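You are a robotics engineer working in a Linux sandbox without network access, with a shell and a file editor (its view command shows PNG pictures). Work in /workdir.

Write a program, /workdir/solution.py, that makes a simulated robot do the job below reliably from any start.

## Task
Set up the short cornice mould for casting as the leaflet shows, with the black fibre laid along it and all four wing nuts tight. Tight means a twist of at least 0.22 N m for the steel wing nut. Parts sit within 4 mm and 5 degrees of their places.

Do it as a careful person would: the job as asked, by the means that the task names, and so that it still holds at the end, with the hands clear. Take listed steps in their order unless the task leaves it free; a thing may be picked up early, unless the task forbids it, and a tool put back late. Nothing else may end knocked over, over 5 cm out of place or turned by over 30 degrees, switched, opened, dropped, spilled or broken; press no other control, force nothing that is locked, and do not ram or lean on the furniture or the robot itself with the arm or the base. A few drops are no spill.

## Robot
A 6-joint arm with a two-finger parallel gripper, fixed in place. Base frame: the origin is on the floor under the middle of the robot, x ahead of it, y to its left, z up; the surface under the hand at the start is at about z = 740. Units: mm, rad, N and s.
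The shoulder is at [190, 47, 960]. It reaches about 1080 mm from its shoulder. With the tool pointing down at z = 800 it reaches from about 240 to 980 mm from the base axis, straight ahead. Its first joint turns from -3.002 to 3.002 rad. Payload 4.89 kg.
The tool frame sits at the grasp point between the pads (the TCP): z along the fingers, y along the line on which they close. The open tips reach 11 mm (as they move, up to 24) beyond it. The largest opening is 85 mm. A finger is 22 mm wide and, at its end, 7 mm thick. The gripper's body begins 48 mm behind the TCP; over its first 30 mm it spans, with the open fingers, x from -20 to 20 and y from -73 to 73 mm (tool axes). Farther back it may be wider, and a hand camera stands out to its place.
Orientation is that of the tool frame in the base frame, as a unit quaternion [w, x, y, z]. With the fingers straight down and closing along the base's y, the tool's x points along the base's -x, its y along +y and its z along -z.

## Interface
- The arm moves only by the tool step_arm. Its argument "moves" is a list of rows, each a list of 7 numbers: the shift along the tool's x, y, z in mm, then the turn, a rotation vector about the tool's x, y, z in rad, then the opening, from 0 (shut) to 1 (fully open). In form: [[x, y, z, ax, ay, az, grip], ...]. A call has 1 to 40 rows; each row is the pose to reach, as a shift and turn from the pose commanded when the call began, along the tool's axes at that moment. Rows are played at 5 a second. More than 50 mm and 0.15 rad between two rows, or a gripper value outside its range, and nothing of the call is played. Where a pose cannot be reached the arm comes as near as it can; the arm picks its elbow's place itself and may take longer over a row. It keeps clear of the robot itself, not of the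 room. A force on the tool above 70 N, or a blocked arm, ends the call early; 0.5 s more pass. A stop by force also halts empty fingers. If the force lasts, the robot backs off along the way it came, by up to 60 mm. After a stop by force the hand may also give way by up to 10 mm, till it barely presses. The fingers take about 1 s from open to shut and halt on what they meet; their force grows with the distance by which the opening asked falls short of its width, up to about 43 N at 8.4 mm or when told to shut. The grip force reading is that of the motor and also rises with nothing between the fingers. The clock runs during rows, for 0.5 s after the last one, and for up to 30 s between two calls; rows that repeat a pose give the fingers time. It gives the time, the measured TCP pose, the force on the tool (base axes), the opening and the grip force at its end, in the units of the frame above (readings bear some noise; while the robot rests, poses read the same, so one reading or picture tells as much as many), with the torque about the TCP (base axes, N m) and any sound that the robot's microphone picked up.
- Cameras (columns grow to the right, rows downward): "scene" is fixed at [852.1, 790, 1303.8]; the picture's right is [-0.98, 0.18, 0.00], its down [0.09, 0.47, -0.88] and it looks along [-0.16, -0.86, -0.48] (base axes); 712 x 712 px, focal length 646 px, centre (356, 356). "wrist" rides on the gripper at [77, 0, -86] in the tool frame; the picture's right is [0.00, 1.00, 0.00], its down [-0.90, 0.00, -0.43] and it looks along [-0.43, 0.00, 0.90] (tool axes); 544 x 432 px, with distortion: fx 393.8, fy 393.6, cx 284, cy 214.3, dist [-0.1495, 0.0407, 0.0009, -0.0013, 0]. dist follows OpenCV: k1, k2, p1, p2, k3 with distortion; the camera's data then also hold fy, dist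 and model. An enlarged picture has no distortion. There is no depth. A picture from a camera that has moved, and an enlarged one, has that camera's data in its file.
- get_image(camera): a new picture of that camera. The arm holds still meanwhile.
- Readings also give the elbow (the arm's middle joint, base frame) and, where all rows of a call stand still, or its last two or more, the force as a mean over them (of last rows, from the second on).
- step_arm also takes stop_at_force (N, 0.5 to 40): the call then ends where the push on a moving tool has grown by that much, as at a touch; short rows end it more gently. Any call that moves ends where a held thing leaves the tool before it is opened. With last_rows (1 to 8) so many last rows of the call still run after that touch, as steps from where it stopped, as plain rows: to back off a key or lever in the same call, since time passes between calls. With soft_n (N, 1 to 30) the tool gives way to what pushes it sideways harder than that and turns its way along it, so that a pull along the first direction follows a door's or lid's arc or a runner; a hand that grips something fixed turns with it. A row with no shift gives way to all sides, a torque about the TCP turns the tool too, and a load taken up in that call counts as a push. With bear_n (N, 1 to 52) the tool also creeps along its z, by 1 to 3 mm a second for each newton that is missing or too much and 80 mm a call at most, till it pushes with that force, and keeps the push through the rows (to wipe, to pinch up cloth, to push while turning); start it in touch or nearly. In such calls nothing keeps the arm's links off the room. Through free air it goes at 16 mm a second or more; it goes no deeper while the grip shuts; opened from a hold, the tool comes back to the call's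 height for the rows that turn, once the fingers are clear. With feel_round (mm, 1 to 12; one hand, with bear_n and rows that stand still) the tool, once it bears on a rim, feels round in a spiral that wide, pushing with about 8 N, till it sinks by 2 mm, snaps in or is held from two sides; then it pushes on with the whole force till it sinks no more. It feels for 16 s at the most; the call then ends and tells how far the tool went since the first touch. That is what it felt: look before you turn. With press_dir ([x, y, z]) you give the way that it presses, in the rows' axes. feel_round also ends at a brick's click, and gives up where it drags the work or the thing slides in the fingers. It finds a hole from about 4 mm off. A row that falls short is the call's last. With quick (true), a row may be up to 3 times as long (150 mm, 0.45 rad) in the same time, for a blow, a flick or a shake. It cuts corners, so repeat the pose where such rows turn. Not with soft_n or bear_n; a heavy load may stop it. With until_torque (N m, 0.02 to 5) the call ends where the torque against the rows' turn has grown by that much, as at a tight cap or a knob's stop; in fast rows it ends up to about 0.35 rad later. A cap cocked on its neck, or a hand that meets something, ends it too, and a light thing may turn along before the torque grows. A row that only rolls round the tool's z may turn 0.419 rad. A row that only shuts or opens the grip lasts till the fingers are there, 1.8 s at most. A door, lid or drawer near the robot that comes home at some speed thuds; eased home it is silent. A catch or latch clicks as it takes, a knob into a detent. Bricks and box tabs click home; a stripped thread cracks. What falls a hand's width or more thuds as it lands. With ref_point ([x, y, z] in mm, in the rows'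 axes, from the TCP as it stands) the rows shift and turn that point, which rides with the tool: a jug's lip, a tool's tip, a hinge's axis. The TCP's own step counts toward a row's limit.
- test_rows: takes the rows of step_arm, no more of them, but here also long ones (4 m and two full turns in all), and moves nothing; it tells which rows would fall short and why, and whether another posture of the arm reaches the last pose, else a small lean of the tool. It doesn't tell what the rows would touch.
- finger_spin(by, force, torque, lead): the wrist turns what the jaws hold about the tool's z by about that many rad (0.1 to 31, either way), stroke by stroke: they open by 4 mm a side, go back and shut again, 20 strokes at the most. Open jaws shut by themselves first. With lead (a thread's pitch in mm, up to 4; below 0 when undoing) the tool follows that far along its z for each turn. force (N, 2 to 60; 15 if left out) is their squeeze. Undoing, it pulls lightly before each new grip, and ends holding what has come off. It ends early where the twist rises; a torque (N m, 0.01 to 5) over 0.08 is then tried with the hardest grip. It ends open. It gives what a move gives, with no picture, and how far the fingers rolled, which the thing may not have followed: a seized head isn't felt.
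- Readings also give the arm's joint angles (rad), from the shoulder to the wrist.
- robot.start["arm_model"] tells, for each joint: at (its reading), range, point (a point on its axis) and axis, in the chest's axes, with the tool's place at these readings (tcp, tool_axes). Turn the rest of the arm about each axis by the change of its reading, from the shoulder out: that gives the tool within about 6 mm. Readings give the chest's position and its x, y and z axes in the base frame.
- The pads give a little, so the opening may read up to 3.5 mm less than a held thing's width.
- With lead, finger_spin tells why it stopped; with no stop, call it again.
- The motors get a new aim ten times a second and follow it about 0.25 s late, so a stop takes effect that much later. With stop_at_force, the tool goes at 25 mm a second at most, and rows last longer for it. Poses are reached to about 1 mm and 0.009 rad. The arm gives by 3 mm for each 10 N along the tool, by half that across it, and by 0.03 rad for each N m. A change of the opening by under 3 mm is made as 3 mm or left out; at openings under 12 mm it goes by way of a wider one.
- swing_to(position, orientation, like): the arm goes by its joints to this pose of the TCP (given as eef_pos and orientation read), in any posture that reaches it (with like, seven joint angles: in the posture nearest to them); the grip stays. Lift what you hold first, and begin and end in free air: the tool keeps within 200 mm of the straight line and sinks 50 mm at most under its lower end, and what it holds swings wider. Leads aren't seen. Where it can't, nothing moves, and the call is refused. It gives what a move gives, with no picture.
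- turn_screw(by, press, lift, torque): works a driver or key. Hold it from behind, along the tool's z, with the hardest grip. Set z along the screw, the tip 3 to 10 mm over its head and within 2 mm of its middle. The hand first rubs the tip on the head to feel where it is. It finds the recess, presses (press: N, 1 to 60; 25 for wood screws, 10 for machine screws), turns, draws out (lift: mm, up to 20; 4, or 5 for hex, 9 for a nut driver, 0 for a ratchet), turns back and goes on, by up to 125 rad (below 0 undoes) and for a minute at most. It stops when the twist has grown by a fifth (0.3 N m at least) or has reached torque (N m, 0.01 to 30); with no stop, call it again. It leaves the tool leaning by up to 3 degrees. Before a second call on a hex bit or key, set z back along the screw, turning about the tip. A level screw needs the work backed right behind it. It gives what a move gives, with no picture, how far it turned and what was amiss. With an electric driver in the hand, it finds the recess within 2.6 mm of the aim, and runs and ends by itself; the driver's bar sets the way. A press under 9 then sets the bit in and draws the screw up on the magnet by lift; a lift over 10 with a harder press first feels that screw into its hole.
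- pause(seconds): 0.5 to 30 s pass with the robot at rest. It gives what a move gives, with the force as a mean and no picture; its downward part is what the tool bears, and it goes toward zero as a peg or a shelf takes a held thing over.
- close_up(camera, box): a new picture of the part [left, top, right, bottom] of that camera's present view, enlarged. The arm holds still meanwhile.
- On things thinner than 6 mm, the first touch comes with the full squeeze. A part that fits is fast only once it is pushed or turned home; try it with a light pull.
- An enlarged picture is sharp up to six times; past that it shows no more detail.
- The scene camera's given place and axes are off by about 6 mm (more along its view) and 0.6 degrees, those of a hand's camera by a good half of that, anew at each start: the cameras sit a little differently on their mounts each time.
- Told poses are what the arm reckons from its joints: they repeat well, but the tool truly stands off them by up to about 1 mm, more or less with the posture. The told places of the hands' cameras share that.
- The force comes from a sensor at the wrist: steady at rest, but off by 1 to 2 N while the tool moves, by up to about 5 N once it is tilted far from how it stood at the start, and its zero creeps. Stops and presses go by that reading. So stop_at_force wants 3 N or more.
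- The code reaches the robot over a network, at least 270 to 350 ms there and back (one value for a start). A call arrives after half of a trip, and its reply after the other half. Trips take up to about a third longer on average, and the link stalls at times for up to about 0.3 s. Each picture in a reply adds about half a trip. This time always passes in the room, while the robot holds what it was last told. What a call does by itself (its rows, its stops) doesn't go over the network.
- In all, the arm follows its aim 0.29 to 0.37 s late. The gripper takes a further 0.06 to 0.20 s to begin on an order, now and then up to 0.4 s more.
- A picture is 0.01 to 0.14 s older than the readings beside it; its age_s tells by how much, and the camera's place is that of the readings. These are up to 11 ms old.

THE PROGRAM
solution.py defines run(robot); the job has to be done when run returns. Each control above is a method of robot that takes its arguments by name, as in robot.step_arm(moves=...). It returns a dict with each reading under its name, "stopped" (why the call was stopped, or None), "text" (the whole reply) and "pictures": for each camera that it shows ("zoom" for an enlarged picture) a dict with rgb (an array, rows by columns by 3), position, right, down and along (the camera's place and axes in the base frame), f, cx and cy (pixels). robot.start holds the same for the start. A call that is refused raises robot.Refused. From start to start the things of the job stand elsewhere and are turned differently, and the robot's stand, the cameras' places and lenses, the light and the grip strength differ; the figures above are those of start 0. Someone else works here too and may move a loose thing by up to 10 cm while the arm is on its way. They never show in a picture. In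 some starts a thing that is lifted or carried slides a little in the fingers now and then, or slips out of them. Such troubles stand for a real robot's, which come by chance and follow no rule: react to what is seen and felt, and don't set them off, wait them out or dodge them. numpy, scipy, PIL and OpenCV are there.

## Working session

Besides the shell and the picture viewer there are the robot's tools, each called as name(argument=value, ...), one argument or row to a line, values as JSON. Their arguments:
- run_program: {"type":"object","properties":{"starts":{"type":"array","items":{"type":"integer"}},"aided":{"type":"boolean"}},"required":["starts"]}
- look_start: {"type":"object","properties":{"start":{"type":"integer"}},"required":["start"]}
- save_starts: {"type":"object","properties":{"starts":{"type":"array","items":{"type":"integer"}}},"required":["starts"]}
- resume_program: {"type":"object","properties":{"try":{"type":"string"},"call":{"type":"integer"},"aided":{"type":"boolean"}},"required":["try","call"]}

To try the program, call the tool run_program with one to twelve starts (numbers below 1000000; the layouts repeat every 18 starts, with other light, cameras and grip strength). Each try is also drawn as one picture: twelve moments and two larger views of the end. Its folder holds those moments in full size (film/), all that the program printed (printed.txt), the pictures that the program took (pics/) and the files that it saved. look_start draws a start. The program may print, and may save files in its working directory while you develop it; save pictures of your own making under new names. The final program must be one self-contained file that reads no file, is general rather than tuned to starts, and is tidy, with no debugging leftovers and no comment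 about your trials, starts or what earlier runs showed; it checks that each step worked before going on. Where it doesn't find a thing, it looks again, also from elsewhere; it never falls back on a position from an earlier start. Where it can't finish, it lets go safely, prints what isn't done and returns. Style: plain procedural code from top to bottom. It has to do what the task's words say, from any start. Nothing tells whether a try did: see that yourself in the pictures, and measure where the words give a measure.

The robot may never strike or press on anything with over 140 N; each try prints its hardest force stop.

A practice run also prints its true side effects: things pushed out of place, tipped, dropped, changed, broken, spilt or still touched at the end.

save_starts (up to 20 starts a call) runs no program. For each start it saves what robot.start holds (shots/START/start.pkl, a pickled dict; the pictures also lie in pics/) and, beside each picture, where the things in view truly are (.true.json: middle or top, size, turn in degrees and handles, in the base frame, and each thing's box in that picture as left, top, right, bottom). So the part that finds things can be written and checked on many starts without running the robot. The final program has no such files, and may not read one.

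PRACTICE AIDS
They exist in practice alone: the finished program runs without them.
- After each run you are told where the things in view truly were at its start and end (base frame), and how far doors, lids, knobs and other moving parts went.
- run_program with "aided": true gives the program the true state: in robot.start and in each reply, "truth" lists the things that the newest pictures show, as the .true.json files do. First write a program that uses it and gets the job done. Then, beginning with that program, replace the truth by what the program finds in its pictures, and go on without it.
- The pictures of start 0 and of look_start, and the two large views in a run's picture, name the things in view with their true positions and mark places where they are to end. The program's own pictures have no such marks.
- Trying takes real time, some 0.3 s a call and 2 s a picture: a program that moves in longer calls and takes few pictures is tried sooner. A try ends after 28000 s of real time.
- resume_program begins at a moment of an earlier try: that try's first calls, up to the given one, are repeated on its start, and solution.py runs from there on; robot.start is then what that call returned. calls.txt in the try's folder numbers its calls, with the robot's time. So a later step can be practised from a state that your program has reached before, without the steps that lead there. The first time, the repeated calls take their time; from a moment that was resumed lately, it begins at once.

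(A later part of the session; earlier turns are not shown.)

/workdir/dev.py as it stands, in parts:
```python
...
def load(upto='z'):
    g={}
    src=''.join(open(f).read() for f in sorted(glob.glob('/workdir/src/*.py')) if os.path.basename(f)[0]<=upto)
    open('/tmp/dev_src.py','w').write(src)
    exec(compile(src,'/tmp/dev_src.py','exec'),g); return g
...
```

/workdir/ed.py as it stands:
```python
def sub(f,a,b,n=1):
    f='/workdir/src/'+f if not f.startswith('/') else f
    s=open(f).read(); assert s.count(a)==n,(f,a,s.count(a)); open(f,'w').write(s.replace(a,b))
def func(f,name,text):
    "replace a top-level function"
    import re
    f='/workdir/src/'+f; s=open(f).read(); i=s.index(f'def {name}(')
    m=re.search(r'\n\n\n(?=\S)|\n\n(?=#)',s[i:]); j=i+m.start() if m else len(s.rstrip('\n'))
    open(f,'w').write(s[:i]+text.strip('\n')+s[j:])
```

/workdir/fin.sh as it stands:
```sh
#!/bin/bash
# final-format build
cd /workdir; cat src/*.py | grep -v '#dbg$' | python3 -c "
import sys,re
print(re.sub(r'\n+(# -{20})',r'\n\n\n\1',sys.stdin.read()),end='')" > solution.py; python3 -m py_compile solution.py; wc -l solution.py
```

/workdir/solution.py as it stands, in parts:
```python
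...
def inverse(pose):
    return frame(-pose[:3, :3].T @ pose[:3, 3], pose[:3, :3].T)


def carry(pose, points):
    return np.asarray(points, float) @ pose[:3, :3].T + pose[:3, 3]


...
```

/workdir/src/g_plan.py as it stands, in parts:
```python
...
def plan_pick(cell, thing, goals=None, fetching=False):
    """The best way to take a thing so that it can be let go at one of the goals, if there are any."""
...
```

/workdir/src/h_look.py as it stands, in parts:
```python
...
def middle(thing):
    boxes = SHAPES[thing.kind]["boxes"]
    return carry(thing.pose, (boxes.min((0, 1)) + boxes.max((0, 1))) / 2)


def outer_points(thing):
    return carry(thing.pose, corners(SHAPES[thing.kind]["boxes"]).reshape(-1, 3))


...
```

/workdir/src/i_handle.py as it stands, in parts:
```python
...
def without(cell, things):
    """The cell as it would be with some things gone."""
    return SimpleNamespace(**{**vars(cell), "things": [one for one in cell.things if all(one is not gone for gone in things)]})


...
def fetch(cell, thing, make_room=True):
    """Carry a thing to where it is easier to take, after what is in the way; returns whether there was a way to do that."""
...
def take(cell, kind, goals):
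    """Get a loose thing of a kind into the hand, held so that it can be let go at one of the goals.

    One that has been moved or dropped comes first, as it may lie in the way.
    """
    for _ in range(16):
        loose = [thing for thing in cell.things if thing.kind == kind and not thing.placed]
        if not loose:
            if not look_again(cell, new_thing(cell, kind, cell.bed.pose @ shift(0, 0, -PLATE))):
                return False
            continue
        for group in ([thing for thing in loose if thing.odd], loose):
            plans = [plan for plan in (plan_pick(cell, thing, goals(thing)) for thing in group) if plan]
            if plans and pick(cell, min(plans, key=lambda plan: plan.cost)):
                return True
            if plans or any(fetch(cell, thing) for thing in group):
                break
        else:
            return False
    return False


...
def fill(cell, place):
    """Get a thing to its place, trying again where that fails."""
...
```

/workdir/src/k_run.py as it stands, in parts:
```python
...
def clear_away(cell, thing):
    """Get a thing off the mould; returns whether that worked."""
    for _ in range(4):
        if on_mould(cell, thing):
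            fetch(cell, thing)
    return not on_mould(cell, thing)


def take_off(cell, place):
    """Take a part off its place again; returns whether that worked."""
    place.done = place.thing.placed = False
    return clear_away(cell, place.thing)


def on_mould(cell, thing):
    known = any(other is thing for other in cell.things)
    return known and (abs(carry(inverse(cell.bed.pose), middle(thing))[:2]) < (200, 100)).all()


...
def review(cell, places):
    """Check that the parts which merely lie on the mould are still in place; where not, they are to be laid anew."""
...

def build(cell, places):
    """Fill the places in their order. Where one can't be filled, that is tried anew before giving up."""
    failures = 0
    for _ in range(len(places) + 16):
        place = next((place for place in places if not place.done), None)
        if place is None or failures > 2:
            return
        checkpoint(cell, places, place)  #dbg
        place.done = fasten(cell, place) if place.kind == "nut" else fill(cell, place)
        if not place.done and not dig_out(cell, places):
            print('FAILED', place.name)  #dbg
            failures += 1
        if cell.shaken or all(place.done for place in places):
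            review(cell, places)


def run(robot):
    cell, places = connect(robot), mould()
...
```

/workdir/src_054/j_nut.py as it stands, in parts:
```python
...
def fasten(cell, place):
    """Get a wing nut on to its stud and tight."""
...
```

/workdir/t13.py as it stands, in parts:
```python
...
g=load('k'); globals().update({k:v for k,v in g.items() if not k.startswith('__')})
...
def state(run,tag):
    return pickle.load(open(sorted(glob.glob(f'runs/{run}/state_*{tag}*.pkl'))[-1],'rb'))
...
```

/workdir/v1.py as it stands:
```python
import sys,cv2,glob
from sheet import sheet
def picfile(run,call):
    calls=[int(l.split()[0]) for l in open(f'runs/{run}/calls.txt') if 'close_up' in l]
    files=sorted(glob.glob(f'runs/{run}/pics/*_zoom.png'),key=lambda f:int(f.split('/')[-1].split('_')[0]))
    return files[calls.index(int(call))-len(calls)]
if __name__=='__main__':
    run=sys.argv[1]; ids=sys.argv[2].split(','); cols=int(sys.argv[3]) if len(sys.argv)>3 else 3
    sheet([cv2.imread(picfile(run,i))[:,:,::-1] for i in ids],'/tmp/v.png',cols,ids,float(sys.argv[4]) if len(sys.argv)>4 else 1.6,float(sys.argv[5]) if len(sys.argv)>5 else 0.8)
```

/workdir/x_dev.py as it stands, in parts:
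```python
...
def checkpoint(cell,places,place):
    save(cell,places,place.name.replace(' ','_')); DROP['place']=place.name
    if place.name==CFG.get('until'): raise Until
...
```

View /tmp/v.png

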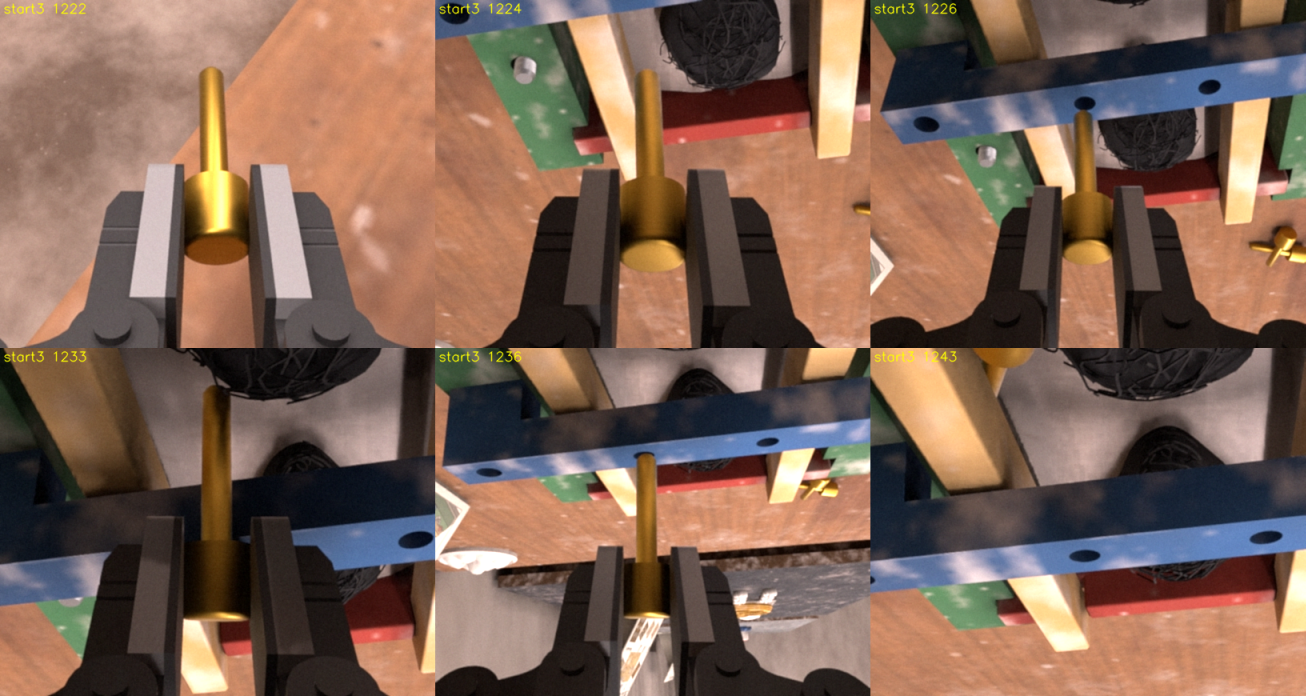

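```bash
cd /workdir && sed -n 95,163p src/j_nut.py | grep -v '#dbg'; cat > /tmp/e.py <<'EOF'
from ed import *
func('k_run.py','dig_out','''
def fallen_in(cell):
    """The loose parts that have come to lie on the mould, the uppermost first."""
    things = [thing for thing in cell.things if thing.odd and not thing.placed and on_mould(cell, thing)]
    return sorted(things, key=lambda thing: -middle(thing)[2])


def dig_out(cell, places, thing):
    """Get out a part that has fallen into the mould, taking off what covers it; returns whether that worked."""
    covers = [place for place in places[::-1] if place.done and place.kind in ("pin", "bridge", "lath", "wad")]
    for count in range(len(covers) + 1):
        if plan_pick(without(cell, [place.thing for place in covers[:count]]), thing, fetching=True):
            return all(take_off(cell, place) for place in covers[:count]) and clear_away(cell, thing)
    return False
''')
func('k_run.py','build','''
def build(cell, places):
    """Fill the places in their order. What has fallen into the mould comes out before the next part goes on."""
    failures = 0
    for _ in range(len(places) + 24):
        place = next((place for place in places if not place.done), None)
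        if place is None or failures > 3:
            return
        checkpoint(cell, places, place)  #dbg
        worked = place.done = fasten(cell, place) if place.kind == "nut" else fill(cell, place)
        if cell.shaken or all(place.done for place in places):
            review(cell, places)
        if fallen_in(cell):
            worked = all([dig_out(cell, places, thing) for thing in fallen_in(cell)])
        if not worked: print('FAILED', place.name)  #dbg
        failures += not worked
''')
sub('i_handle.py','''            if plans or any(fetch(cell, thing) for thing in group):
                break
        else:
''','''            if plans or any(fetch(cell, thing) for thing in group):
                break
            if any(on_mould(cell, thing) for thing in group):
                return False
        else:
''',1)
s=open('/workdir/src/k_run.py').read()
a=s.index('def on_mould'); b=s.index('def fallen_in'); text=s[a:b]
open('/workdir/src/k_run.py','w').write(s[:a]+s[b:])
sub('h_look.py','def outer_points(thing):',text+'def outer_points(thing):',1)
EOF
PYTHONPATH=. python3 /tmp/e.py; sed -n 26,100p src/k_run.py
```

```text
def tighten(cell):
    """Turn on in small steps till the twist is reached or the grip gives; returns the greatest twist."""
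    twist = most = cell.moment[2] - cell.untwisted
    while most - 0.1 < twist < TIGHT and cell.joints[5] < WRIST_END + 0.1 and abs(cell.width - HUB) < 4:
        play(cell, [cell.aim @ spin(EZ, np.clip(0.7 * (TIGHT - twist), 0.05, 0.12))] * 2)
        twist = cell.moment[2] - cell.untwisted
        most = max(most, twist)
    return most


def run_down(cell, place, thing):
    """Turn a nut down its stud, half a turn at a time, and tighten it; returns whether it is tight."""
    home = seat(cell, place)[:3, 3]
    for _ in range(16):
        if not grip_hub(cell, thing):
            return False
        roll = cell.joints[5]
        twist = 0.0 if roll_by(cell, WRIST_END - roll, 0, 0.2, until_torque=SNUG) else tighten(cell)
        turned = cell.joints[5] - roll
        thing.pose = thing.pose @ spin(EZ, -turned)
        thing.pose[2, 3] = max(home[2], thing.pose[2, 3] - turned * LEAD / (2 * np.pi))
        if twist >= TIGHT - 0.06:
            return True
    return False


def screw_home(cell, place):
    """Run a nut that has caught down its stud; returns whether it is tight and seen to sit on the rule."""
    thing, home = place.thing, seat(cell, place)[:3, 3]
    over = on_axis(cell, thing.pose[:3, 3] + 60 * EZ, -WRIST_END)
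    if apart(cell.aim, over)[0] > 45 and not travel(cell, over, 48):
        return False
    tight = run_down(cell, place, thing)
    jaws(cell, 48)
    go(cell, moved(cell.aim, 35 * EZ), step=12)
    if see_nut(cell, thing):
        return tight and thing.pose[2, 3] < home[2] + 2.5
    if look_again(cell, thing) and np.linalg.norm(thing.pose[:2, 3] - home[:2]) < 3 and stands_up(thing):
        thing.pose = frame(np.r_[home[:2], thing.pose[2, 3]]) @ spin(EZ, heading(thing.pose[:3, 0]))
    else:
        thing.placed, place.thing = False, None
    return False


def fasten(cell, place):
    """Get a wing nut on to its stud and tight."""
    if not cell.before:
        record_mould(cell)
    for _ in range(10):
        if place.thing:
            if screw_home(cell, place):
                return True
            continue
        if not take(cell, "nut", lambda thing: nut_goals(cell, place, thing)):
            return False
        thing = cell.held
        if not stands_up(thing):
            if set_down(cell, stands(cell)):
                spot = np.r_[thing.pose[:2, 3], cell.bed.pose[2, 3] + RULE_TOP]
                thing.pose, thing.odd = frame(spot) @ spin(EZ, heading(thing.pose[:3, 0])), True
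        elif start_thread(cell, place):
            spot = seat(cell, place)[:3, 3] + (STUD_TOP - RULE_TOP - 1.1) * EZ
            thing.pose = frame(spot) @ spin(EZ, heading((cell.tool @ inverse(cell.grasp))[:3, 0]))
            cell.held, thing.placed, place.thing = None, True, thing
        if cell.held:
            park(cell)
    return False
    return True


def clear_away(cell, thing):
    """Get a thing off the mould; returns whether that worked."""
    for _ in range(4):
        if on_mould(cell, thing):
            fetch(cell, thing)
    return not on_mould(cell, thing)


def take_off(cell, place):
    """Take a part off its place again; returns whether that worked."""
    place.done = place.thing.placed = False
    return clear_away(cell, place.thing)


def fallen_in(cell):
    """The loose parts that have come to lie on the mould, the uppermost first."""
    things = [thing for thing in cell.things if thing.odd and not thing.placed and on_mould(cell, thing)]
    return sorted(things, key=lambda thing: -middle(thing)[2])


def dig_out(cell, places, thing):
    """Get out a part that has fallen into the mould, taking off what covers it; returns whether that worked."""
    covers = [place for place in places[::-1] if place.done and place.kind in ("pin", "bridge", "lath", "wad")]
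    for count in range(len(covers) + 1):
        if plan_pick(without(cell, [place.thing for place in covers[:count]]), thing, fetching=True):
            return all(take_off(cell, place) for place in covers[:count]) and clear_away(cell, thing)
    return False


def review(cell, places):
    """Check that the parts which merely lie on the mould are still in place; where not, they are to be laid anew."""
    cell.shaken = False
    for number, place in enumerate(places):
        if place.done and place.kind in ("wad", "lath") and not inspect(cell, place, place.thing, 1.4):
            place.done = place.thing.placed = False
            place.thing.odd = True
            for later in places[:number:-1]:
                if later.done and later.kind != place.kind:
                    take_off(cell, later)


def build(cell, places):
    """Fill the places in their order. What has fallen into the mould comes out before the next part goes on."""
    failures = 0
    for _ in range(len(places) + 24):
        place = next((place for place in places if not place.done), None)
        if place is None or failures > 3:
            return
        checkpoint(cell, places, place)  #dbg
        worked = place.done = fasten(cell, place) if place.kind == "nut" else fill(cell, place)
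        if cell.shaken or all(place.done for place in places):
            review(cell, places)
        if fallen_in(cell):
            worked = all([dig_out(cell, places, thing) for thing in fallen_in(cell)])
        if not worked: print('FAILED', place.name)  #dbg
        failures += not worked


def run(robot):
    cell, places = connect(robot), mould()
    if prepare(cell, places):
        build(cell, places)
    if cell.held:
        park(cell)
    go(cell, above(cell, cell.aim, 120))
    missing = [place.name for place in places if not place.done]
    print("Not done: " + ", ".join(missing) if missing else "The mould is set up.")
```

```bash
cd /workdir && ./fin.sh && python3 lint.py | head -3; cp solution.py final_056.py; rm -rf src_056; cp -r src src_056; md5sum solution.py; cat > t56.py <<'EOF'
from t13 import *
import copy
cell,places,n=state('055_start10','middle_fibre_wad'); print([(t.kind,carry(inverse(cell.bed.pose),middle(t)).round().tolist()) for t in fallen_in(cell)])
g['take_off']=lambda c,p: print('take off',p.name) or True; g['clear_away']=lambda c,t: print('clear',t.kind) or True
for t in fallen_in(cell): print(dig_out(cell,places,t))
for run in ('042_start153','042_start150','040_start123'):
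    for f in sorted(glob.glob(f'runs/{run}/state_*.pkl')):
        c,p,n=pickle.load(open(f,'rb'))
        if fallen_in(c): print('fallen',f)
EOF
python3 t56.py; diff <(grep -v '^\s*$' final_054.py) <(grep -v '^\s*$' solution.py) | grep -c '^[<>]'; grep -n "open(\|pickle\|#dbg\|TODO" solution.py
```

```text
2397 solution.py
unused ['run'] twice []
attr stored only set()
long []
41cbbe6a146d1ad3791772729c894577  solution.py
[('pin', [15.0, 25.0, 36.0])]
clear pin
True
84
```

run_program(
  starts=[198,199,200,201,202,203,204,205,206,207,208],
)

```text
start 198: the program ran to its end; ended at 1870 s after 935 calls; force stops 0; side effects: none; picture: runs/056_start198/film.png
truly, at the start (base frame, mm): green side rule middle [578.0, -10.0, 767.0], turned 46.0 degrees; red end stop middle [740.0, 8.0, 764.0], turned -44.0 degrees; pine lath middle [534.0, -322.0, 750.0], turned -48.0 degrees; blue bridge middle [937.0, -19.0, 755.0], turned -145.0 degrees; green side rule middle [612.0, -62.0, 767.0], turned -136.0 degrees; red end stop middle [773.0, 132.0, 764.0], turned 50.0 degrees; pine lath middle [474.0, -331.0, 750.0], turned -42.0 degrees; blue bridge middle [987.0, 34.0, 755.0], turned -132.0 degrees; fibre wad middle [862.0, 157.0, 749.0], turned 118.0 degrees; fibre wad middle [972.0, 219.0, 749.0], turned 163.0 degrees; fibre wad middle [1112.0, -5.0, 749.0], turned 122.0 degrees; brass pin middle [549.0, -464.0, 763.0], turned 54.0 degrees; brass pin middle [681.0, -515.0, 763.0], turned -123.0 degrees; brass pin middle [422.0, -153.0, 763.0], turned -71.0 degrees; brass pin middle [746.0, -354.0, 763.0], turned 59.0 degrees; steel wing nut middle [359.0, -333.0, 748.0], turned 60.0 degrees
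truly, at the end (base frame, mm): green side rule middle [789.0, -222.0, 785.0], turned -135.0 degrees; red end stop middle [625.0, -281.0, 782.0], turned -135.0 degrees; pine lath middle [708.0, -141.0, 804.0], turned 45.0 degrees; blue bridge middle [771.0, -133.0, 815.0], turned 45.0 degrees; green side rule middle [683.0, -117.0, 785.0], turned 45.0 degrees; red end stop middle [847.0, -59.0, 782.0], turned -135.0 degrees; pine lath middle [764.0, -200.0, 804.0], turned 45.0 degrees; blue bridge middle [701.0, -206.0, 815.0], turned -135.0 degrees; fibre wad middle [807.0, -100.0, 799.0], turned -135.0 degrees; fibre wad middle [665.0, -241.0, 799.0], turned -135.0 degrees; fibre wad middle [736.0, -170.0, 799.0], turned -136.0 degrees; brass pin middle [687.0, -192.0, 820.0], turned 107.0 degrees; brass pin middle [757.0, -118.0, 820.0], turned -66.0 degrees; brass pin middle [715.0, -220.0, 820.0], turned -149.0 degrees; brass pin middle [785.0, -147.0, 820.0], turned -73.0 degrees; steel wing nut middle [759.0, -41.0, 809.0], turned -15.0 degrees
The mould is set up.

start 199: the program ran to its end; ended at 1718 s after 873 calls; force stops 0; side effects: none; picture: runs/056_start199/film.png
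truly, at the start (base frame, mm): green side rule middle [284.0, 514.0, 767.0], turned 131.0 degrees; red end stop middle [142.0, 709.0, 764.0], turned -40.0 degrees; pine lath middle [654.0, 405.0, 750.0], turned 35.0 degrees; blue bridge middle [360.0, 863.0, 755.0], turned -45.0 degrees; green side rule middle [329.0, 598.0, 767.0], turned -44.0 degrees; red end stop middle [465.0, 822.0, 764.0], turned -120.0 degrees; pine lath middle [629.0, 466.0, 750.0], turned -134.0 degrees; blue bridge middle [308.0, 859.0, 755.0], turned -44.0 degrees; fibre wad middle [79.0, 896.0, 749.0], turned 43.0 degrees; fibre wad middle [276.0, 926.0, 749.0], turned 153.0 degrees; fibre wad middle [168.0, 842.0, 749.0], turned 163.0 degrees; brass pin middle [909.0, 589.0, 763.0], turned -111.0 degrees; brass pin middle [689.0, 167.0, 763.0], turned 45.0 degrees; brass pin middle [662.0, 214.0, 763.0], turned 64.0 degrees; brass pin middle [750.0, 408.0, 763.0], turned 172.0 degrees; steel wing nut middle [674.0, 297.0, 748.0], turned -134.0 degrees
truly, at the end (base frame, mm): green side rule middle [541.0, 682.0, 785.0], turned -45.0 degrees; red end stop middle [377.0, 741.0, 782.0], turned -45.0 degrees; pine lath middle [517.0, 658.0, 804.0], turned 135.0 degrees; blue bridge middle [524.0, 594.0, 815.0], turned -45.0 degrees; green side rule middle [436.0, 576.0, 785.0], turned 135.0 degrees; red end stop middle [600.0, 518.0, 782.0], turned -45.0 degrees; pine lath middle [459.0, 601.0, 804.0], turned 135.0 degrees; blue bridge middle [452.0, 664.0, 815.0], turned -45.0 degrees; fibre wad middle [417.0, 701.0, 799.0], turned -44.0 degrees; fibre wad middle [559.0, 558.0, 799.0], turned -44.0 degrees; fibre wad middle [489.0, 630.0, 799.0], turned -46.0 degrees; brass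 pin middle [510.0, 581.0, 820.0], turned -33.0 degrees; brass pin middle [466.0, 678.0, 820.0], turned 90.0 degrees; brass pin middle [438.0, 650.0, 820.0], turned -160.0 degrees; brass pin middle [539.0, 609.0, 820.0], turned -107.0 degrees; steel wing nut middle [617.0, 606.0, 809.0], turned 20.0 degrees
The mould is set up.

start 200: the program ran to its end; ended at 1731 s after 902 calls; force stops 0; side effects: none; picture: runs/056_start200/film.png
truly, at the start (base frame, mm): green side rule middle [570.0, -85.0, 767.0], turned 49.0 degrees; red end stop middle [854.0, 186.0, 764.0], turned -44.0 degrees; pine lath middle [522.0, -382.0, 750.0], turned -42.0 degrees; blue bridge middle [925.0, -244.0, 755.0], turned 149.0 degrees; green side rule middle [632.0, -138.0, 767.0], turned -133.0 degrees; red end stop middle [814.0, 35.0, 764.0], turned 6.0 degrees; pine lath middle [479.0, -413.0, 750.0], turned -48.0 degrees; blue bridge middle [1079.0, -60.0, 755.0], turned 120.0 degrees; fibre wad middle [890.0, 125.0, 749.0], turned 18.0 degrees; fibre wad middle [1025.0, 91.0, 749.0], turned -157.0 degrees; fibre wad middle [973.0, 4.0, 749.0], turned -8.0 degrees; brass pin middle [299.0, -340.0, 763.0], turned -143.0 degrees; brass pin middle [696.0, -574.0, 763.0], turned 178.0 degrees; brass pin middle [455.0, -447.0, 763.0], turned 19.0 degrees; brass pin middle [474.0, -612.0, 763.0], turned -85.0 degrees; steel wing nut middle [396.0, -428.0, 748.0], turned 169.0 degrees
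truly, at the end (base frame, mm): green side rule middle [789.0, -293.0, 785.0], turned -135.0 degrees; red end stop middle [624.0, -351.0, 782.0], turned -135.0 degrees; pine lath middle [764.0, -270.0, 804.0], turned -135.0 degrees; blue bridge middle [700.0, -275.0, 815.0], turned 45.0 degrees; green side rule middle [683.0, -187.0, 785.0], turned 45.0 degrees; red end stop middle [848.0, -130.0, 782.0], turned -135.0 degrees; pine lath middle [707.0, -212.0, 804.0], turned -135.0 degrees; blue bridge middle [772.0, -205.0, 815.0], turned 46.0 degrees; fibre wad middle [736.0, -241.0, 799.0], turned -136.0 degrees; fibre wad middle [666.0, -310.0, 799.0], turned -134.0 degrees; fibre wad middle [806.0, -170.0, 799.0], turned -136.0 degrees; brass pin middle [714.0, -289.0, 820.0], turned -115.0 degrees; brass pin middle [758.0, -191.0, 820.0], turned -138.0 degrees; brass pin middle [686.0, -262.0, 820.0], turned 91.0 degrees; brass pin middle [786.0, -219.0, 820.0], turned 78.0 degrees; steel wing nut middle [606.0, -264.0, 809.0], turned 141.0 degrees
The mould is set up.

start 201: the program ran to its end; ended at 2060 s after 1082 calls; force stops 0; side effects: none; picture: runs/056_start201/film.png
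truly, at the start (base frame, mm): green side rule middle [511.0, 241.0, 767.0], turned 90.0 degrees; red end stop middle [574.0, 463.0, 764.0], turned -101.0 degrees; pine lath middle [685.0, -45.0, 750.0], turned 0.0 degrees; blue bridge middle [824.0, 455.0, 755.0], turned -81.0 degrees; green side rule middle [569.0, 213.0, 767.0], turned -90.0 degrees; red end stop middle [562.0, 536.0, 764.0], turned 73.0 degrees; pine lath middle [779.0, -98.0, 750.0], turned 5.0 degrees; blue bridge middle [763.0, 502.0, 755.0], turned -90.0 degrees; fibre wad middle [605.0, 685.0, 749.0], turned -141.0 degrees; fibre wad middle [811.0, 606.0, 749.0], turned 53.0 degrees; fibre wad middle [712.0, 617.0, 749.0], turned 62.0 degrees; brass pin middle [556.0, -128.0, 763.0], turned 0.0 degrees; brass pin middle [708.0, -235.0, 763.0], turned 179.0 degrees; brass pin middle [900.0, 185.0, 763.0], turned 81.0 degrees; brass pin middle [668.0, -314.0, 763.0], turned -130.0 degrees; steel wing nut middle [619.0, -201.0, 748.0], turned -121.0 degrees
truly, at the end (base frame, mm): green side rule middle [665.0, 199.0, 785.0], turned 90.0 degrees; red end stop middle [741.0, 356.0, 782.0], turned -90.0 degrees; pine lath middle [699.0, 199.0, 804.0], turned -90.0 degrees; blue bridge middle [739.0, 149.0, 815.0], turned -90.0 degrees; green side rule middle [814.0, 199.0, 785.0], turned -90.0 degrees; red end stop middle [738.0, 42.0, 782.0], turned 90.0 degrees; pine lath middle [780.0, 198.0, 804.0], turned -91.0 degrees; blue bridge middle [740.0, 249.0, 815.0], turned 90.0 degrees; fibre wad middle [741.0, 299.0, 799.0], turned -91.0 degrees; fibre wad middle [741.0, 99.0, 799.0], turned -91.0 degrees; fibre wad middle [740.0, 200.0, 799.0], turned -90.0 degrees; brass pin middle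 [720.0, 249.0, 820.0], turned -88.0 degrees; brass pin middle [759.0, 249.0, 820.0], turned -134.0 degrees; brass pin middle [759.0, 150.0, 820.0], turned 83.0 degrees; brass pin middle [719.0, 149.0, 820.0], turned -134.0 degrees; steel wing nut middle [666.0, 308.0, 809.0], turned -157.0 degrees
The mould is set up.

start 202: the program ran to its end; ended at 2194 s after 1089 calls; force stops 0; side effects: none; picture: runs/056_start202/film.png
truly, at the start (base frame, mm): green side rule middle [531.0, -63.0, 767.0], turned 46.0 degrees; red end stop middle [768.0, 52.0, 764.0], turned -179.0 degrees; pine lath middle [453.0, -375.0, 750.0], turned -45.0 degrees; blue bridge middle [868.0, -75.0, 755.0], turned -131.0 degrees; green side rule middle [552.0, -167.0, 767.0], turned -135.0 degrees; red end stop middle [825.0, -97.0, 764.0], turned -141.0 degrees; pine lath middle [396.0, -397.0, 750.0], turned -45.0 degrees; blue bridge middle [919.0, -29.0, 755.0], turned -136.0 degrees; fibre wad middle [934.0, 97.0, 749.0], turned -78.0 degrees; fibre wad middle [733.0, 161.0, 749.0], turned 74.0 degrees; fibre wad middle [1068.0, -37.0, 749.0], turned 91.0 degrees; brass pin middle [414.0, -475.0, 763.0], turned -154.0 degrees; brass pin middle [615.0, -624.0, 763.0], turned 73.0 degrees; brass pin middle [562.0, -668.0, 763.0], turned -156.0 degrees; brass pin middle [256.0, -453.0, 763.0], turned -9.0 degrees; steel wing nut middle [683.0, -483.0, 748.0], turned 73.0 degrees
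truly, at the end (base frame, mm): green side rule middle [718.0, -293.0, 785.0], turned -135.0 degrees; red end stop middle [777.0, -129.0, 782.0], turned -135.0 degrees; pine lath middle [637.0, -210.0, 804.0], turned 45.0 degrees; blue bridge middle [700.0, -206.0, 815.0], turned -135.0 degrees; green side rule middle [612.0, -187.0, 785.0], turned 45.0 degrees; red end stop middle [553.0, -352.0, 782.0], turned -135.0 degrees; pine lath middle [694.0, -270.0, 804.0], turned -135.0 degrees; blue bridge middle [630.0, -274.0, 815.0], turned -135.0 degrees; fibre wad middle [665.0, -240.0, 799.0], turned -136.0 degrees; fibre wad middle [594.0, -311.0, 799.0], turned -135.0 degrees; fibre wad middle [735.0, -170.0, 799.0], turned -136.0 degrees; brass pin middle [615.0, -261.0, 820.0], turned -75.0 degrees; brass pin middle [643.0, -289.0, 820.0], turned 116.0 degrees; brass pin middle [686.0, -192.0, 820.0], turned -108.0 degrees; brass pin middle [714.0, -220.0, 820.0], turned 46.0 degrees; steel wing nut middle [536.0, -264.0, 809.0], turned 136.0 degrees
The mould is set up.

start 203: the program ran to its end; ended at 1190 s after 567 calls; force stops 0; side effects: none; picture: runs/056_start203/film.png
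truly, at the start (base frame, mm): green side rule middle [400.0, 480.0, 767.0], turned 136.0 degrees; red end stop middle [536.0, 867.0, 764.0], turned -120.0 degrees; pine lath middle [699.0, 417.0, 750.0], turned 49.0 degrees; blue bridge middle [398.0, 822.0, 755.0], turned -45.0 degrees; green side rule middle [471.0, 492.0, 767.0], turned -48.0 degrees; red end stop middle [293.0, 716.0, 764.0], turned -173.0 degrees; pine lath middle [728.0, 382.0, 750.0], turned 45.0 degrees; blue bridge middle [399.0, 903.0, 755.0], turned -42.0 degrees; fibre wad middle [177.0, 779.0, 749.0], turned -2.0 degrees; fibre wad middle [106.0, 892.0, 749.0], turned -118.0 degrees; fibre wad middle [289.0, 922.0, 749.0], turned 2.0 degrees; brass pin middle [545.0, 333.0, 763.0], turned -38.0 degrees; brass pin middle [755.0, 298.0, 763.0], turned 170.0 degrees; brass pin middle [787.0, 259.0, 763.0], turned 35.0 degrees; brass pin middle [721.0, 624.0, 763.0], turned -171.0 degrees; steel wing nut middle [756.0, 242.0, 748.0], turned -42.0 degrees
truly, at the end (base frame, mm): green side rule middle [611.0, 682.0, 785.0], turned -45.0 degrees; red end stop middle [536.0, 867.0, 764.0], turned -120.0 degrees; pine lath middle [699.0, 417.0, 750.0], turned 49.0 degrees; blue bridge middle [398.0, 822.0, 755.0], turned -45.0 degrees; green side rule middle [506.0, 576.0, 785.0], turned 135.0 degrees; red end stop middle [293.0, 716.0, 764.0], turned -173.0 degrees; pine lath middle [728.0, 382.0, 750.0], turned 45.0 degrees; blue bridge middle [399.0, 903.0, 755.0], turned -42.0 degrees; fibre wad middle [177.0, 779.0, 749.0], turned -2.0 degrees; fibre wad middle [106.0, 892.0, 749.0], turned -118.0 degrees; fibre wad middle [289.0, 922.0, 749.0], turned 2.0 degrees; brass pin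 middle [545.0, 333.0, 763.0], turned -38.0 degrees; brass pin middle [755.0, 298.0, 763.0], turned 170.0 degrees; brass pin middle [787.0, 259.0, 763.0], turned 35.0 degrees; brass pin middle [721.0, 624.0, 763.0], turned -171.0 degrees; steel wing nut middle [688.0, 606.0, 809.0], turned 34.0 degrees
Not done: near right wing nut, left end stop, right end stop, left fibre wad, middle fibre wad, right fibre wad, far lath, near lath, left bridge, right bridge, far left pin, near left pin, far right pin, near right pin

start 204: the program ran to its end; ended at 590 s after 305 calls; force stops 0; side effects: cast rule0 on the floor; picture: runs/056_start204/film.png
truly, at the start (base frame, mm): green side rule middle [516.0, 120.0, 767.0], turned 89.0 degrees; red end stop middle [604.0, 406.0, 764.0], turned -101.0 degrees; pine lath middle [685.0, -95.0, 750.0], turned 0.0 degrees; blue bridge middle [891.0, 417.0, 755.0], turned -174.0 degrees; green side rule middle [583.0, 158.0, 767.0], turned -95.0 degrees; red end stop middle [627.0, 528.0, 764.0], turned -85.0 degrees; pine lath middle [781.0, -172.0, 750.0], turned -180.0 degrees; blue bridge middle [763.0, 452.0, 755.0], turned -90.0 degrees; fibre wad middle [533.0, 621.0, 749.0], turned -161.0 degrees; fibre wad middle [745.0, 640.0, 749.0], turned 28.0 degrees; fibre wad middle [815.0, 529.0, 749.0], turned 13.0 degrees; brass pin middle [590.0, -271.0, 763.0], turned -131.0 degrees; brass pin middle [552.0, -269.0, 763.0], turned 63.0 degrees; brass pin middle [872.0, 106.0, 763.0], turned -152.0 degrees; brass pin middle [900.0, -3.0, 763.0], turned 154.0 degrees; steel wing nut middle [894.0, -237.0, 748.0], turned -96.0 degrees
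truly, at the end (base frame, mm): green side rule middle [147.0, 212.0, 27.0], turned 136.0 degrees; red end stop middle [604.0, 406.0, 764.0], turned -101.0 degrees; pine lath middle [685.0, -95.0, 750.0], turned 0.0 degrees; blue bridge middle [891.0, 417.0, 755.0], turned -174.0 degrees; green side rule middle [815.0, 150.0, 785.0], turned -90.0 degrees; red end stop middle [627.0, 528.0, 764.0], turned -85.0 degrees; pine lath middle [781.0, -172.0, 750.0], turned -180.0 degrees; blue bridge middle [763.0, 452.0, 755.0], turned -90.0 degrees; fibre wad middle [533.0, 621.0, 749.0], turned -161.0 degrees; fibre wad middle [745.0, 640.0, 749.0], turned 28.0 degrees; fibre wad middle [815.0, 529.0, 749.0], turned 13.0 degrees; brass pin middle [590.0, -271.0, 763.0], turned -131.0 degrees; brass pin middle [552.0, -269.0, 763.0], turned 63.0 degrees; brass pin middle [872.0, 106.0, 763.0], turned -152.0 degrees; brass pin middle [900.0, -3.0, 763.0], turned 154.0 degrees; steel wing nut middle [894.0, -237.0, 748.0], turned -96.0 degrees
Not done: near side rule, far left wing nut, far right wing nut, near left wing nut, near right wing nut, left end stop, right end stop, left fibre wad, middle fibre wad, right fibre wad, far lath, near lath, left bridge, right bridge, far left pin, near left pin, far right pin, near right pin

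start 205: the program ran to its end; ended at 1833 s after 879 calls; force stops 0; side effects: none; picture: runs/056_start205/film.png
truly, at the start (base frame, mm): green side rule middle [589.0, -93.0, 767.0], turned 44.0 degrees; red end stop middle [799.0, 14.0, 764.0], turned -132.0 degrees; pine lath middle [505.0, -367.0, 750.0], turned -49.0 degrees; blue bridge middle [998.0, -154.0, 755.0], turned -139.0 degrees; green side rule middle [621.0, -147.0, 767.0], turned -135.0 degrees; red end stop middle [863.0, 98.0, 764.0], turned 117.0 degrees; pine lath middle [488.0, -410.0, 750.0], turned -45.0 degrees; blue bridge middle [1089.0, -87.0, 755.0], turned 15.0 degrees; fibre wad middle [829.0, 192.0, 749.0], turned 145.0 degrees; fibre wad middle [1030.0, 136.0, 749.0], turned -12.0 degrees; fibre wad middle [983.0, -17.0, 749.0], turned -131.0 degrees; brass pin middle [300.0, -467.0, 763.0], turned 66.0 degrees; brass pin middle [706.0, -549.0, 763.0], turned -176.0 degrees; brass pin middle [575.0, -599.0, 763.0], turned 4.0 degrees; brass pin middle [407.0, -434.0, 763.0], turned 51.0 degrees; steel wing nut middle [318.0, -412.0, 748.0], turned -45.0 degrees
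truly, at the end (base frame, mm): green side rule middle [682.0, -188.0, 785.0], turned 45.0 degrees; red end stop middle [847.0, -130.0, 782.0], turned -135.0 degrees; pine lath middle [706.0, -213.0, 804.0], turned -135.0 degrees; blue bridge middle [771.0, -205.0, 815.0], turned -135.0 degrees; green side rule middle [788.0, -294.0, 785.0], turned -135.0 degrees; red end stop middle [625.0, -352.0, 782.0], turned -135.0 degrees; pine lath middle [764.0, -271.0, 804.0], turned -135.0 degrees; blue bridge middle [700.0, -276.0, 815.0], turned 45.0 degrees; fibre wad middle [807.0, -170.0, 799.0], turned -136.0 degrees; fibre wad middle [665.0, -312.0, 799.0], turned -136.0 degrees; fibre wad middle [736.0, -240.0, 799.0], turned -135.0 degrees; brass pin middle [785.0, -220.0, 820.0], turned -161.0 degrees; brass pin middle [686.0, -262.0, 820.0], turned 110.0 degrees; brass pin middle [713.0, -290.0, 820.0], turned 137.0 degrees; brass pin middle [756.0, -191.0, 820.0], turned 13.0 degrees; steel wing nut middle [712.0, -369.0, 809.0], turned -42.0 degrees
The mould is set up.

start 206: the program ran to its end; ended at 1799 s after 875 calls; force stops 0; side effects: none; picture: runs/056_start206/film.png
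truly, at the start (base frame, mm): green side rule middle [502.0, -153.0, 767.0], turned 46.0 degrees; red end stop middle [726.0, 21.0, 764.0], turned 124.0 degrees; pine lath middle [430.0, -437.0, 750.0], turned -42.0 degrees; blue bridge middle [801.0, -88.0, 755.0], turned -143.0 degrees; green side rule middle [592.0, -195.0, 767.0], turned -136.0 degrees; red end stop middle [805.0, 192.0, 764.0], turned -46.0 degrees; pine lath middle [417.0, -481.0, 750.0], turned -45.0 degrees; blue bridge middle [861.0, 60.0, 755.0], turned -40.0 degrees; fibre wad middle [856.0, 158.0, 749.0], turned -154.0 degrees; fibre wad middle [1045.0, -167.0, 749.0], turned -108.0 degrees; fibre wad middle [1077.0, -42.0, 749.0], turned -53.0 degrees; brass pin middle [426.0, -552.0, 763.0], turned 9.0 degrees; brass pin middle [505.0, -738.0, 770.0], turned -81.0 degrees; brass pin middle [696.0, -519.0, 763.0], turned 171.0 degrees; brass pin middle [352.0, -564.0, 763.0], turned 62.0 degrees; steel wing nut middle [319.0, -613.0, 748.0], turned 3.0 degrees
truly, at the end (base frame, mm): green side rule middle [718.0, -364.0, 785.0], turned -135.0 degrees; red end stop middle [554.0, -422.0, 782.0], turned 44.0 degrees; pine lath middle [635.0, -282.0, 804.0], turned -135.0 degrees; blue bridge middle [630.0, -347.0, 815.0], turned -135.0 degrees; green side rule middle [613.0, -258.0, 785.0], turned 45.0 degrees; red end stop middle [776.0, -200.0, 782.0], turned 45.0 degrees; pine lath middle [695.0, -340.0, 804.0], turned 45.0 degrees; blue bridge middle [700.0, -276.0, 815.0], turned 45.0 degrees; fibre wad middle [736.0, -241.0, 799.0], turned -135.0 degrees; fibre wad middle [594.0, -382.0, 799.0], turned -136.0 degrees; fibre wad middle [665.0, -312.0, 799.0], turned -135.0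 degrees; brass pin middle [685.0, -262.0, 820.0], turned 19.0 degrees; brass pin middle [616.0, -333.0, 820.0], turned -67.0 degrees; brass pin middle [644.0, -360.0, 820.0], turned -154.0 degrees; brass pin middle [714.0, -290.0, 820.0], turned 102.0 degrees; steel wing nut middle [794.0, -287.0, 809.0], turned -34.0 degrees
The mould is set up.

start 207: the program ran to its end; ended at 6884 s after 3384 calls; force stops 0; side effects: none; picture: runs/056_start207/film.png
truly, at the start (base frame, mm): green side rule middle [287.0, 458.0, 767.0], turned 137.0 degrees; red end stop middle [303.0, 864.0, 764.0], turned -33.0 degrees; pine lath middle [586.0, 369.0, 750.0], turned 46.0 degrees; blue bridge middle [292.0, 787.0, 755.0], turned -45.0 degrees; green side rule middle [326.0, 521.0, 767.0], turned -45.0 degrees; red end stop middle [128.0, 683.0, 764.0], turned 11.0 degrees; pine lath middle [629.0, 328.0, 750.0], turned 43.0 degrees; blue bridge middle [290.0, 739.0, 755.0], turned -46.0 degrees; fibre wad middle [-1.0, 789.0, 749.0], turned 27.0 degrees; fibre wad middle [149.0, 910.0, 749.0], turned -61.0 degrees; fibre wad middle [278.0, 985.0, 749.0], turned -106.0 degrees; brass pin middle [733.0, 374.0, 770.0], turned -127.0 degrees; brass pin middle [841.0, 526.0, 763.0], turned -80.0 degrees; brass pin middle [754.0, 606.0, 763.0], turned -175.0 degrees; brass pin middle [864.0, 477.0, 763.0], turned 80.0 degrees; steel wing nut middle [772.0, 234.0, 748.0], turned -32.0 degrees
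truly, at the end (base frame, mm): green side rule middle [504.0, 647.0, 785.0], turned -45.0 degrees; red end stop middle [564.0, 484.0, 782.0], turned -45.0 degrees; pine lath middle [480.0, 624.0, 806.0], turned -45.0 degrees; blue bridge middle [614.0, 190.0, 755.0], turned 60.0 degrees; green side rule middle [400.0, 542.0, 785.0], turned 135.0 degrees; red end stop middle [341.0, 706.0, 782.0], turned 135.0 degrees; pine lath middle [814.0, 220.0, 750.0], turned 60.0 degrees; blue bridge middle [189.0, 784.0, 827.0], turned 90.0 degrees; fibre wad middle [524.0, 524.0, 799.0], turned -42.0 degrees; fibre wad middle [384.0, 664.0, 799.0], turned -44.0 degrees; fibre wad middle [452.0, 594.0, 799.0], turned -46.0 degrees; brass pin middle [415.0, 707.0, 785.0], turned -152.0 degrees; brass pin middle [397.0, 716.0, 788.0], turned 37.0 degrees; brass pin middle [503.0, 621.0, 803.0], turned -53.0 degrees; brass pin middle [426.0, 540.0, 803.0], turned -162.0 degrees; steel wing nut middle [581.0, 571.0, 809.0], turned 36.0 degrees
Not done: near lath, left bridge, right bridge, far left pin, near left pin, far right pin, near right pin

start 208: the program ran to its end; ended at 1583 s after 839 calls; force stops 0; side effects: none; picture: runs/056_start208/film.png
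truly, at the start (base frame, mm): green side rule middle [321.0, 418.0, 767.0], turned 134.0 degrees; red end stop middle [37.0, 835.0, 764.0], turned 130.0 degrees; pine lath middle [634.0, 358.0, 750.0], turned 43.0 degrees; blue bridge middle [335.0, 755.0, 755.0], turned -51.0 degrees; green side rule middle [402.0, 439.0, 767.0], turned -48.0 degrees; red end stop middle [199.0, 635.0, 764.0], turned -28.0 degrees; pine lath middle [636.0, 302.0, 750.0], turned 44.0 degrees; blue bridge middle [299.0, 813.0, 755.0], turned -46.0 degrees; fibre wad middle [92.0, 728.0, 749.0], turned 135.0 degrees; fibre wad middle [165.0, 785.0, 749.0], turned 123.0 degrees; fibre wad middle [214.0, 898.0, 749.0], turned -35.0 degrees; brass pin middle [723.0, 324.0, 763.0], turned 50.0 degrees; brass pin middle [937.0, 380.0, 763.0], turned 21.0 degrees; brass pin middle [655.0, 433.0, 757.0], turned -144.0 degrees; brass pin middle [850.0, 422.0, 763.0], turned 157.0 degrees; steel wing nut middle [668.0, 77.0, 748.0], turned 125.0 degrees
truly, at the end (base frame, mm): green side rule middle [436.0, 505.0, 785.0], turned 135.0 degrees; red end stop middle [378.0, 671.0, 782.0], turned 135.0 degrees; pine lath middle [460.0, 531.0, 804.0], turned -45.0 degrees; blue bridge middle [524.0, 523.0, 815.0], turned -45.0 degrees; green side rule middle [541.0, 611.0, 785.0], turned -45.0 degrees; red end stop middle [600.0, 448.0, 782.0], turned -45.0 degrees; pine lath middle [517.0, 588.0, 804.0], turned -45.0 degrees; blue bridge middle [453.0, 594.0, 815.0], turned 135.0 degrees; fibre wad middle [558.0, 488.0, 799.0], turned -45.0 degrees; fibre wad middle [417.0, 629.0, 799.0], turned -46.0 degrees; fibre wad middle [488.0, 558.0, 799.0], turned -45.0 degrees; brass pin middle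 [439.0, 580.0, 820.0], turned 121.0 degrees; brass pin middle [538.0, 537.0, 820.0], turned -26.0 degrees; brass pin middle [511.0, 509.0, 820.0], turned -93.0 degrees; brass pin middle [466.0, 608.0, 820.0], turned 169.0 degrees; steel wing nut middle [512.0, 430.0, 809.0], turned 26.0 degrees
The mould is set up.
```

```bash
cd /workdir; ls runs | tail -15; md5sum solution.py final_056.py; ls runs/056_start203 | head; tail -5 runs/056_start203/printed.txt; tail -5 runs/056_start204/printed.txt; tail -5 runs/056_start207/printed.txt
```

```text
055_start2
055_start3
055_start7
055_start9
056_start198
056_start199
056_start200
056_start201
056_start202
056_start203
056_start204
056_start205
056_start206
056_start207
056_start208
41cbbe6a146d1ad3791772729c894577  solution.py
41cbbe6a146d1ad3791772729c894577  final_056.py
calls.txt
film
film.png
pics
printed.txt
solution.py
Not done: near right wing nut, left end stop, right end stop, left fibre wad, middle fibre wad, right fibre wad, far lath, near lath, left bridge, right bridge, far left pin, near left pin, far right pin, near right pin
Not done: near side rule, far left wing nut, far right wing nut, near left wing nut, near right wing nut, left end stop, right end stop, left fibre wad, middle fibre wad, right fibre wad, far lath, near lath, left bridge, right bridge, far left pin, near left pin, far right pin, near right pin
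Not done: near lath, left bridge, right bridge, far left pin, near left pin, far right pin, near right pin
```

```bash
cd /workdir; for d in runs/05[3-6]_*; do echo "$d $(stat -c '%y' $d/calls.txt | cut -c12-19) $(stat -c '%y' $d/solution.py | cut -c12-19) $(ls -tr $d/pics | head -1 | xargs -I{} stat -c '%y' $d/pics/{} | cut -c12-19) $(wc -l < $d/calls.txt)"; done; stat -c '%y' final_056.py final_054.py; nproc
```

```text
runs/053_start0 00:00:00 14:54:37 00:00:00 192
runs/053_start11 00:00:00 14:54:38 00:00:00 604
runs/053_start126 00:00:00 14:54:38 00:00:00 61
runs/053_start170 00:00:00 14:54:38 00:00:00 804
runs/053_start22 00:00:00 14:55:07 00:00:00 626
runs/053_start98 00:00:00 14:55:10 00:00:00 791
runs/054_start186 00:00:00 16:19:54 00:00:00 968
runs/054_start187 00:00:00 16:19:20 00:00:00 903
runs/054_start188 00:00:00 16:19:53 00:00:00 1075
runs/054_start189 00:00:00 16:18:47 00:00:00 1206
runs/054_start190 00:00:00 16:18:47 00:00:00 863
runs/054_start191 00:00:00 16:19:19 00:00:00 1034
runs/054_start192 00:00:00 16:19:55 00:00:00 820
runs/054_start193 00:00:00 16:18:48 00:00:00 854
runs/054_start194 00:00:00 16:19:19 00:00:00 856
runs/054_start195 00:00:00 16:18:48 00:00:00 826
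runs/054_start196 00:00:00 16:19:53 00:00:00 912
runs/054_start197 00:00:00 16:19:19 00:00:00 881
runs/055_start10 00:00:00 17:34:59 00:00:00 1303
runs/055_start16 00:00:00 17:34:59 00:00:00 596
runs/055_start2 00:00:00 17:34:59 00:00:00 2298
runs/055_start3 00:00:00 17:35:12 00:00:00 1842
runs/055_start7 00:00:00 17:34:59 00:00:00 1463
runs/055_start9 00:00:00 17:35:14 00:00:00 1635
runs/056_start198 00:00:00 18:49:24 00:00:00 935
runs/056_start199 00:00:00 18:49:43 00:00:00 873
runs/056_start200 00:00:00 18:49:24 00:00:00 902
runs/056_start201 00:00:00 18:49:40 00:00:00 1082
runs/056_start202 00:00:00 18:49:26 00:00:00 1089
runs/056_start203 00:00:00 18:49:25 00:00:00 567
runs/056_start204 00:00:00 18:49:56 00:00:00 305
runs/056_start205 00:00:00 18:49:43 00:00:00 879
runs/056_start206 00:00:00 18:49:43 00:00:00 875
runs/056_start207 00:00:00 18:50:03 00:00:00 3384
runs/056_start208 00:00:00 18:50:03 00:00:00 839
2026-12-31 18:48:51.899341072 +0000
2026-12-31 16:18:11.359695049 +0000
2
```

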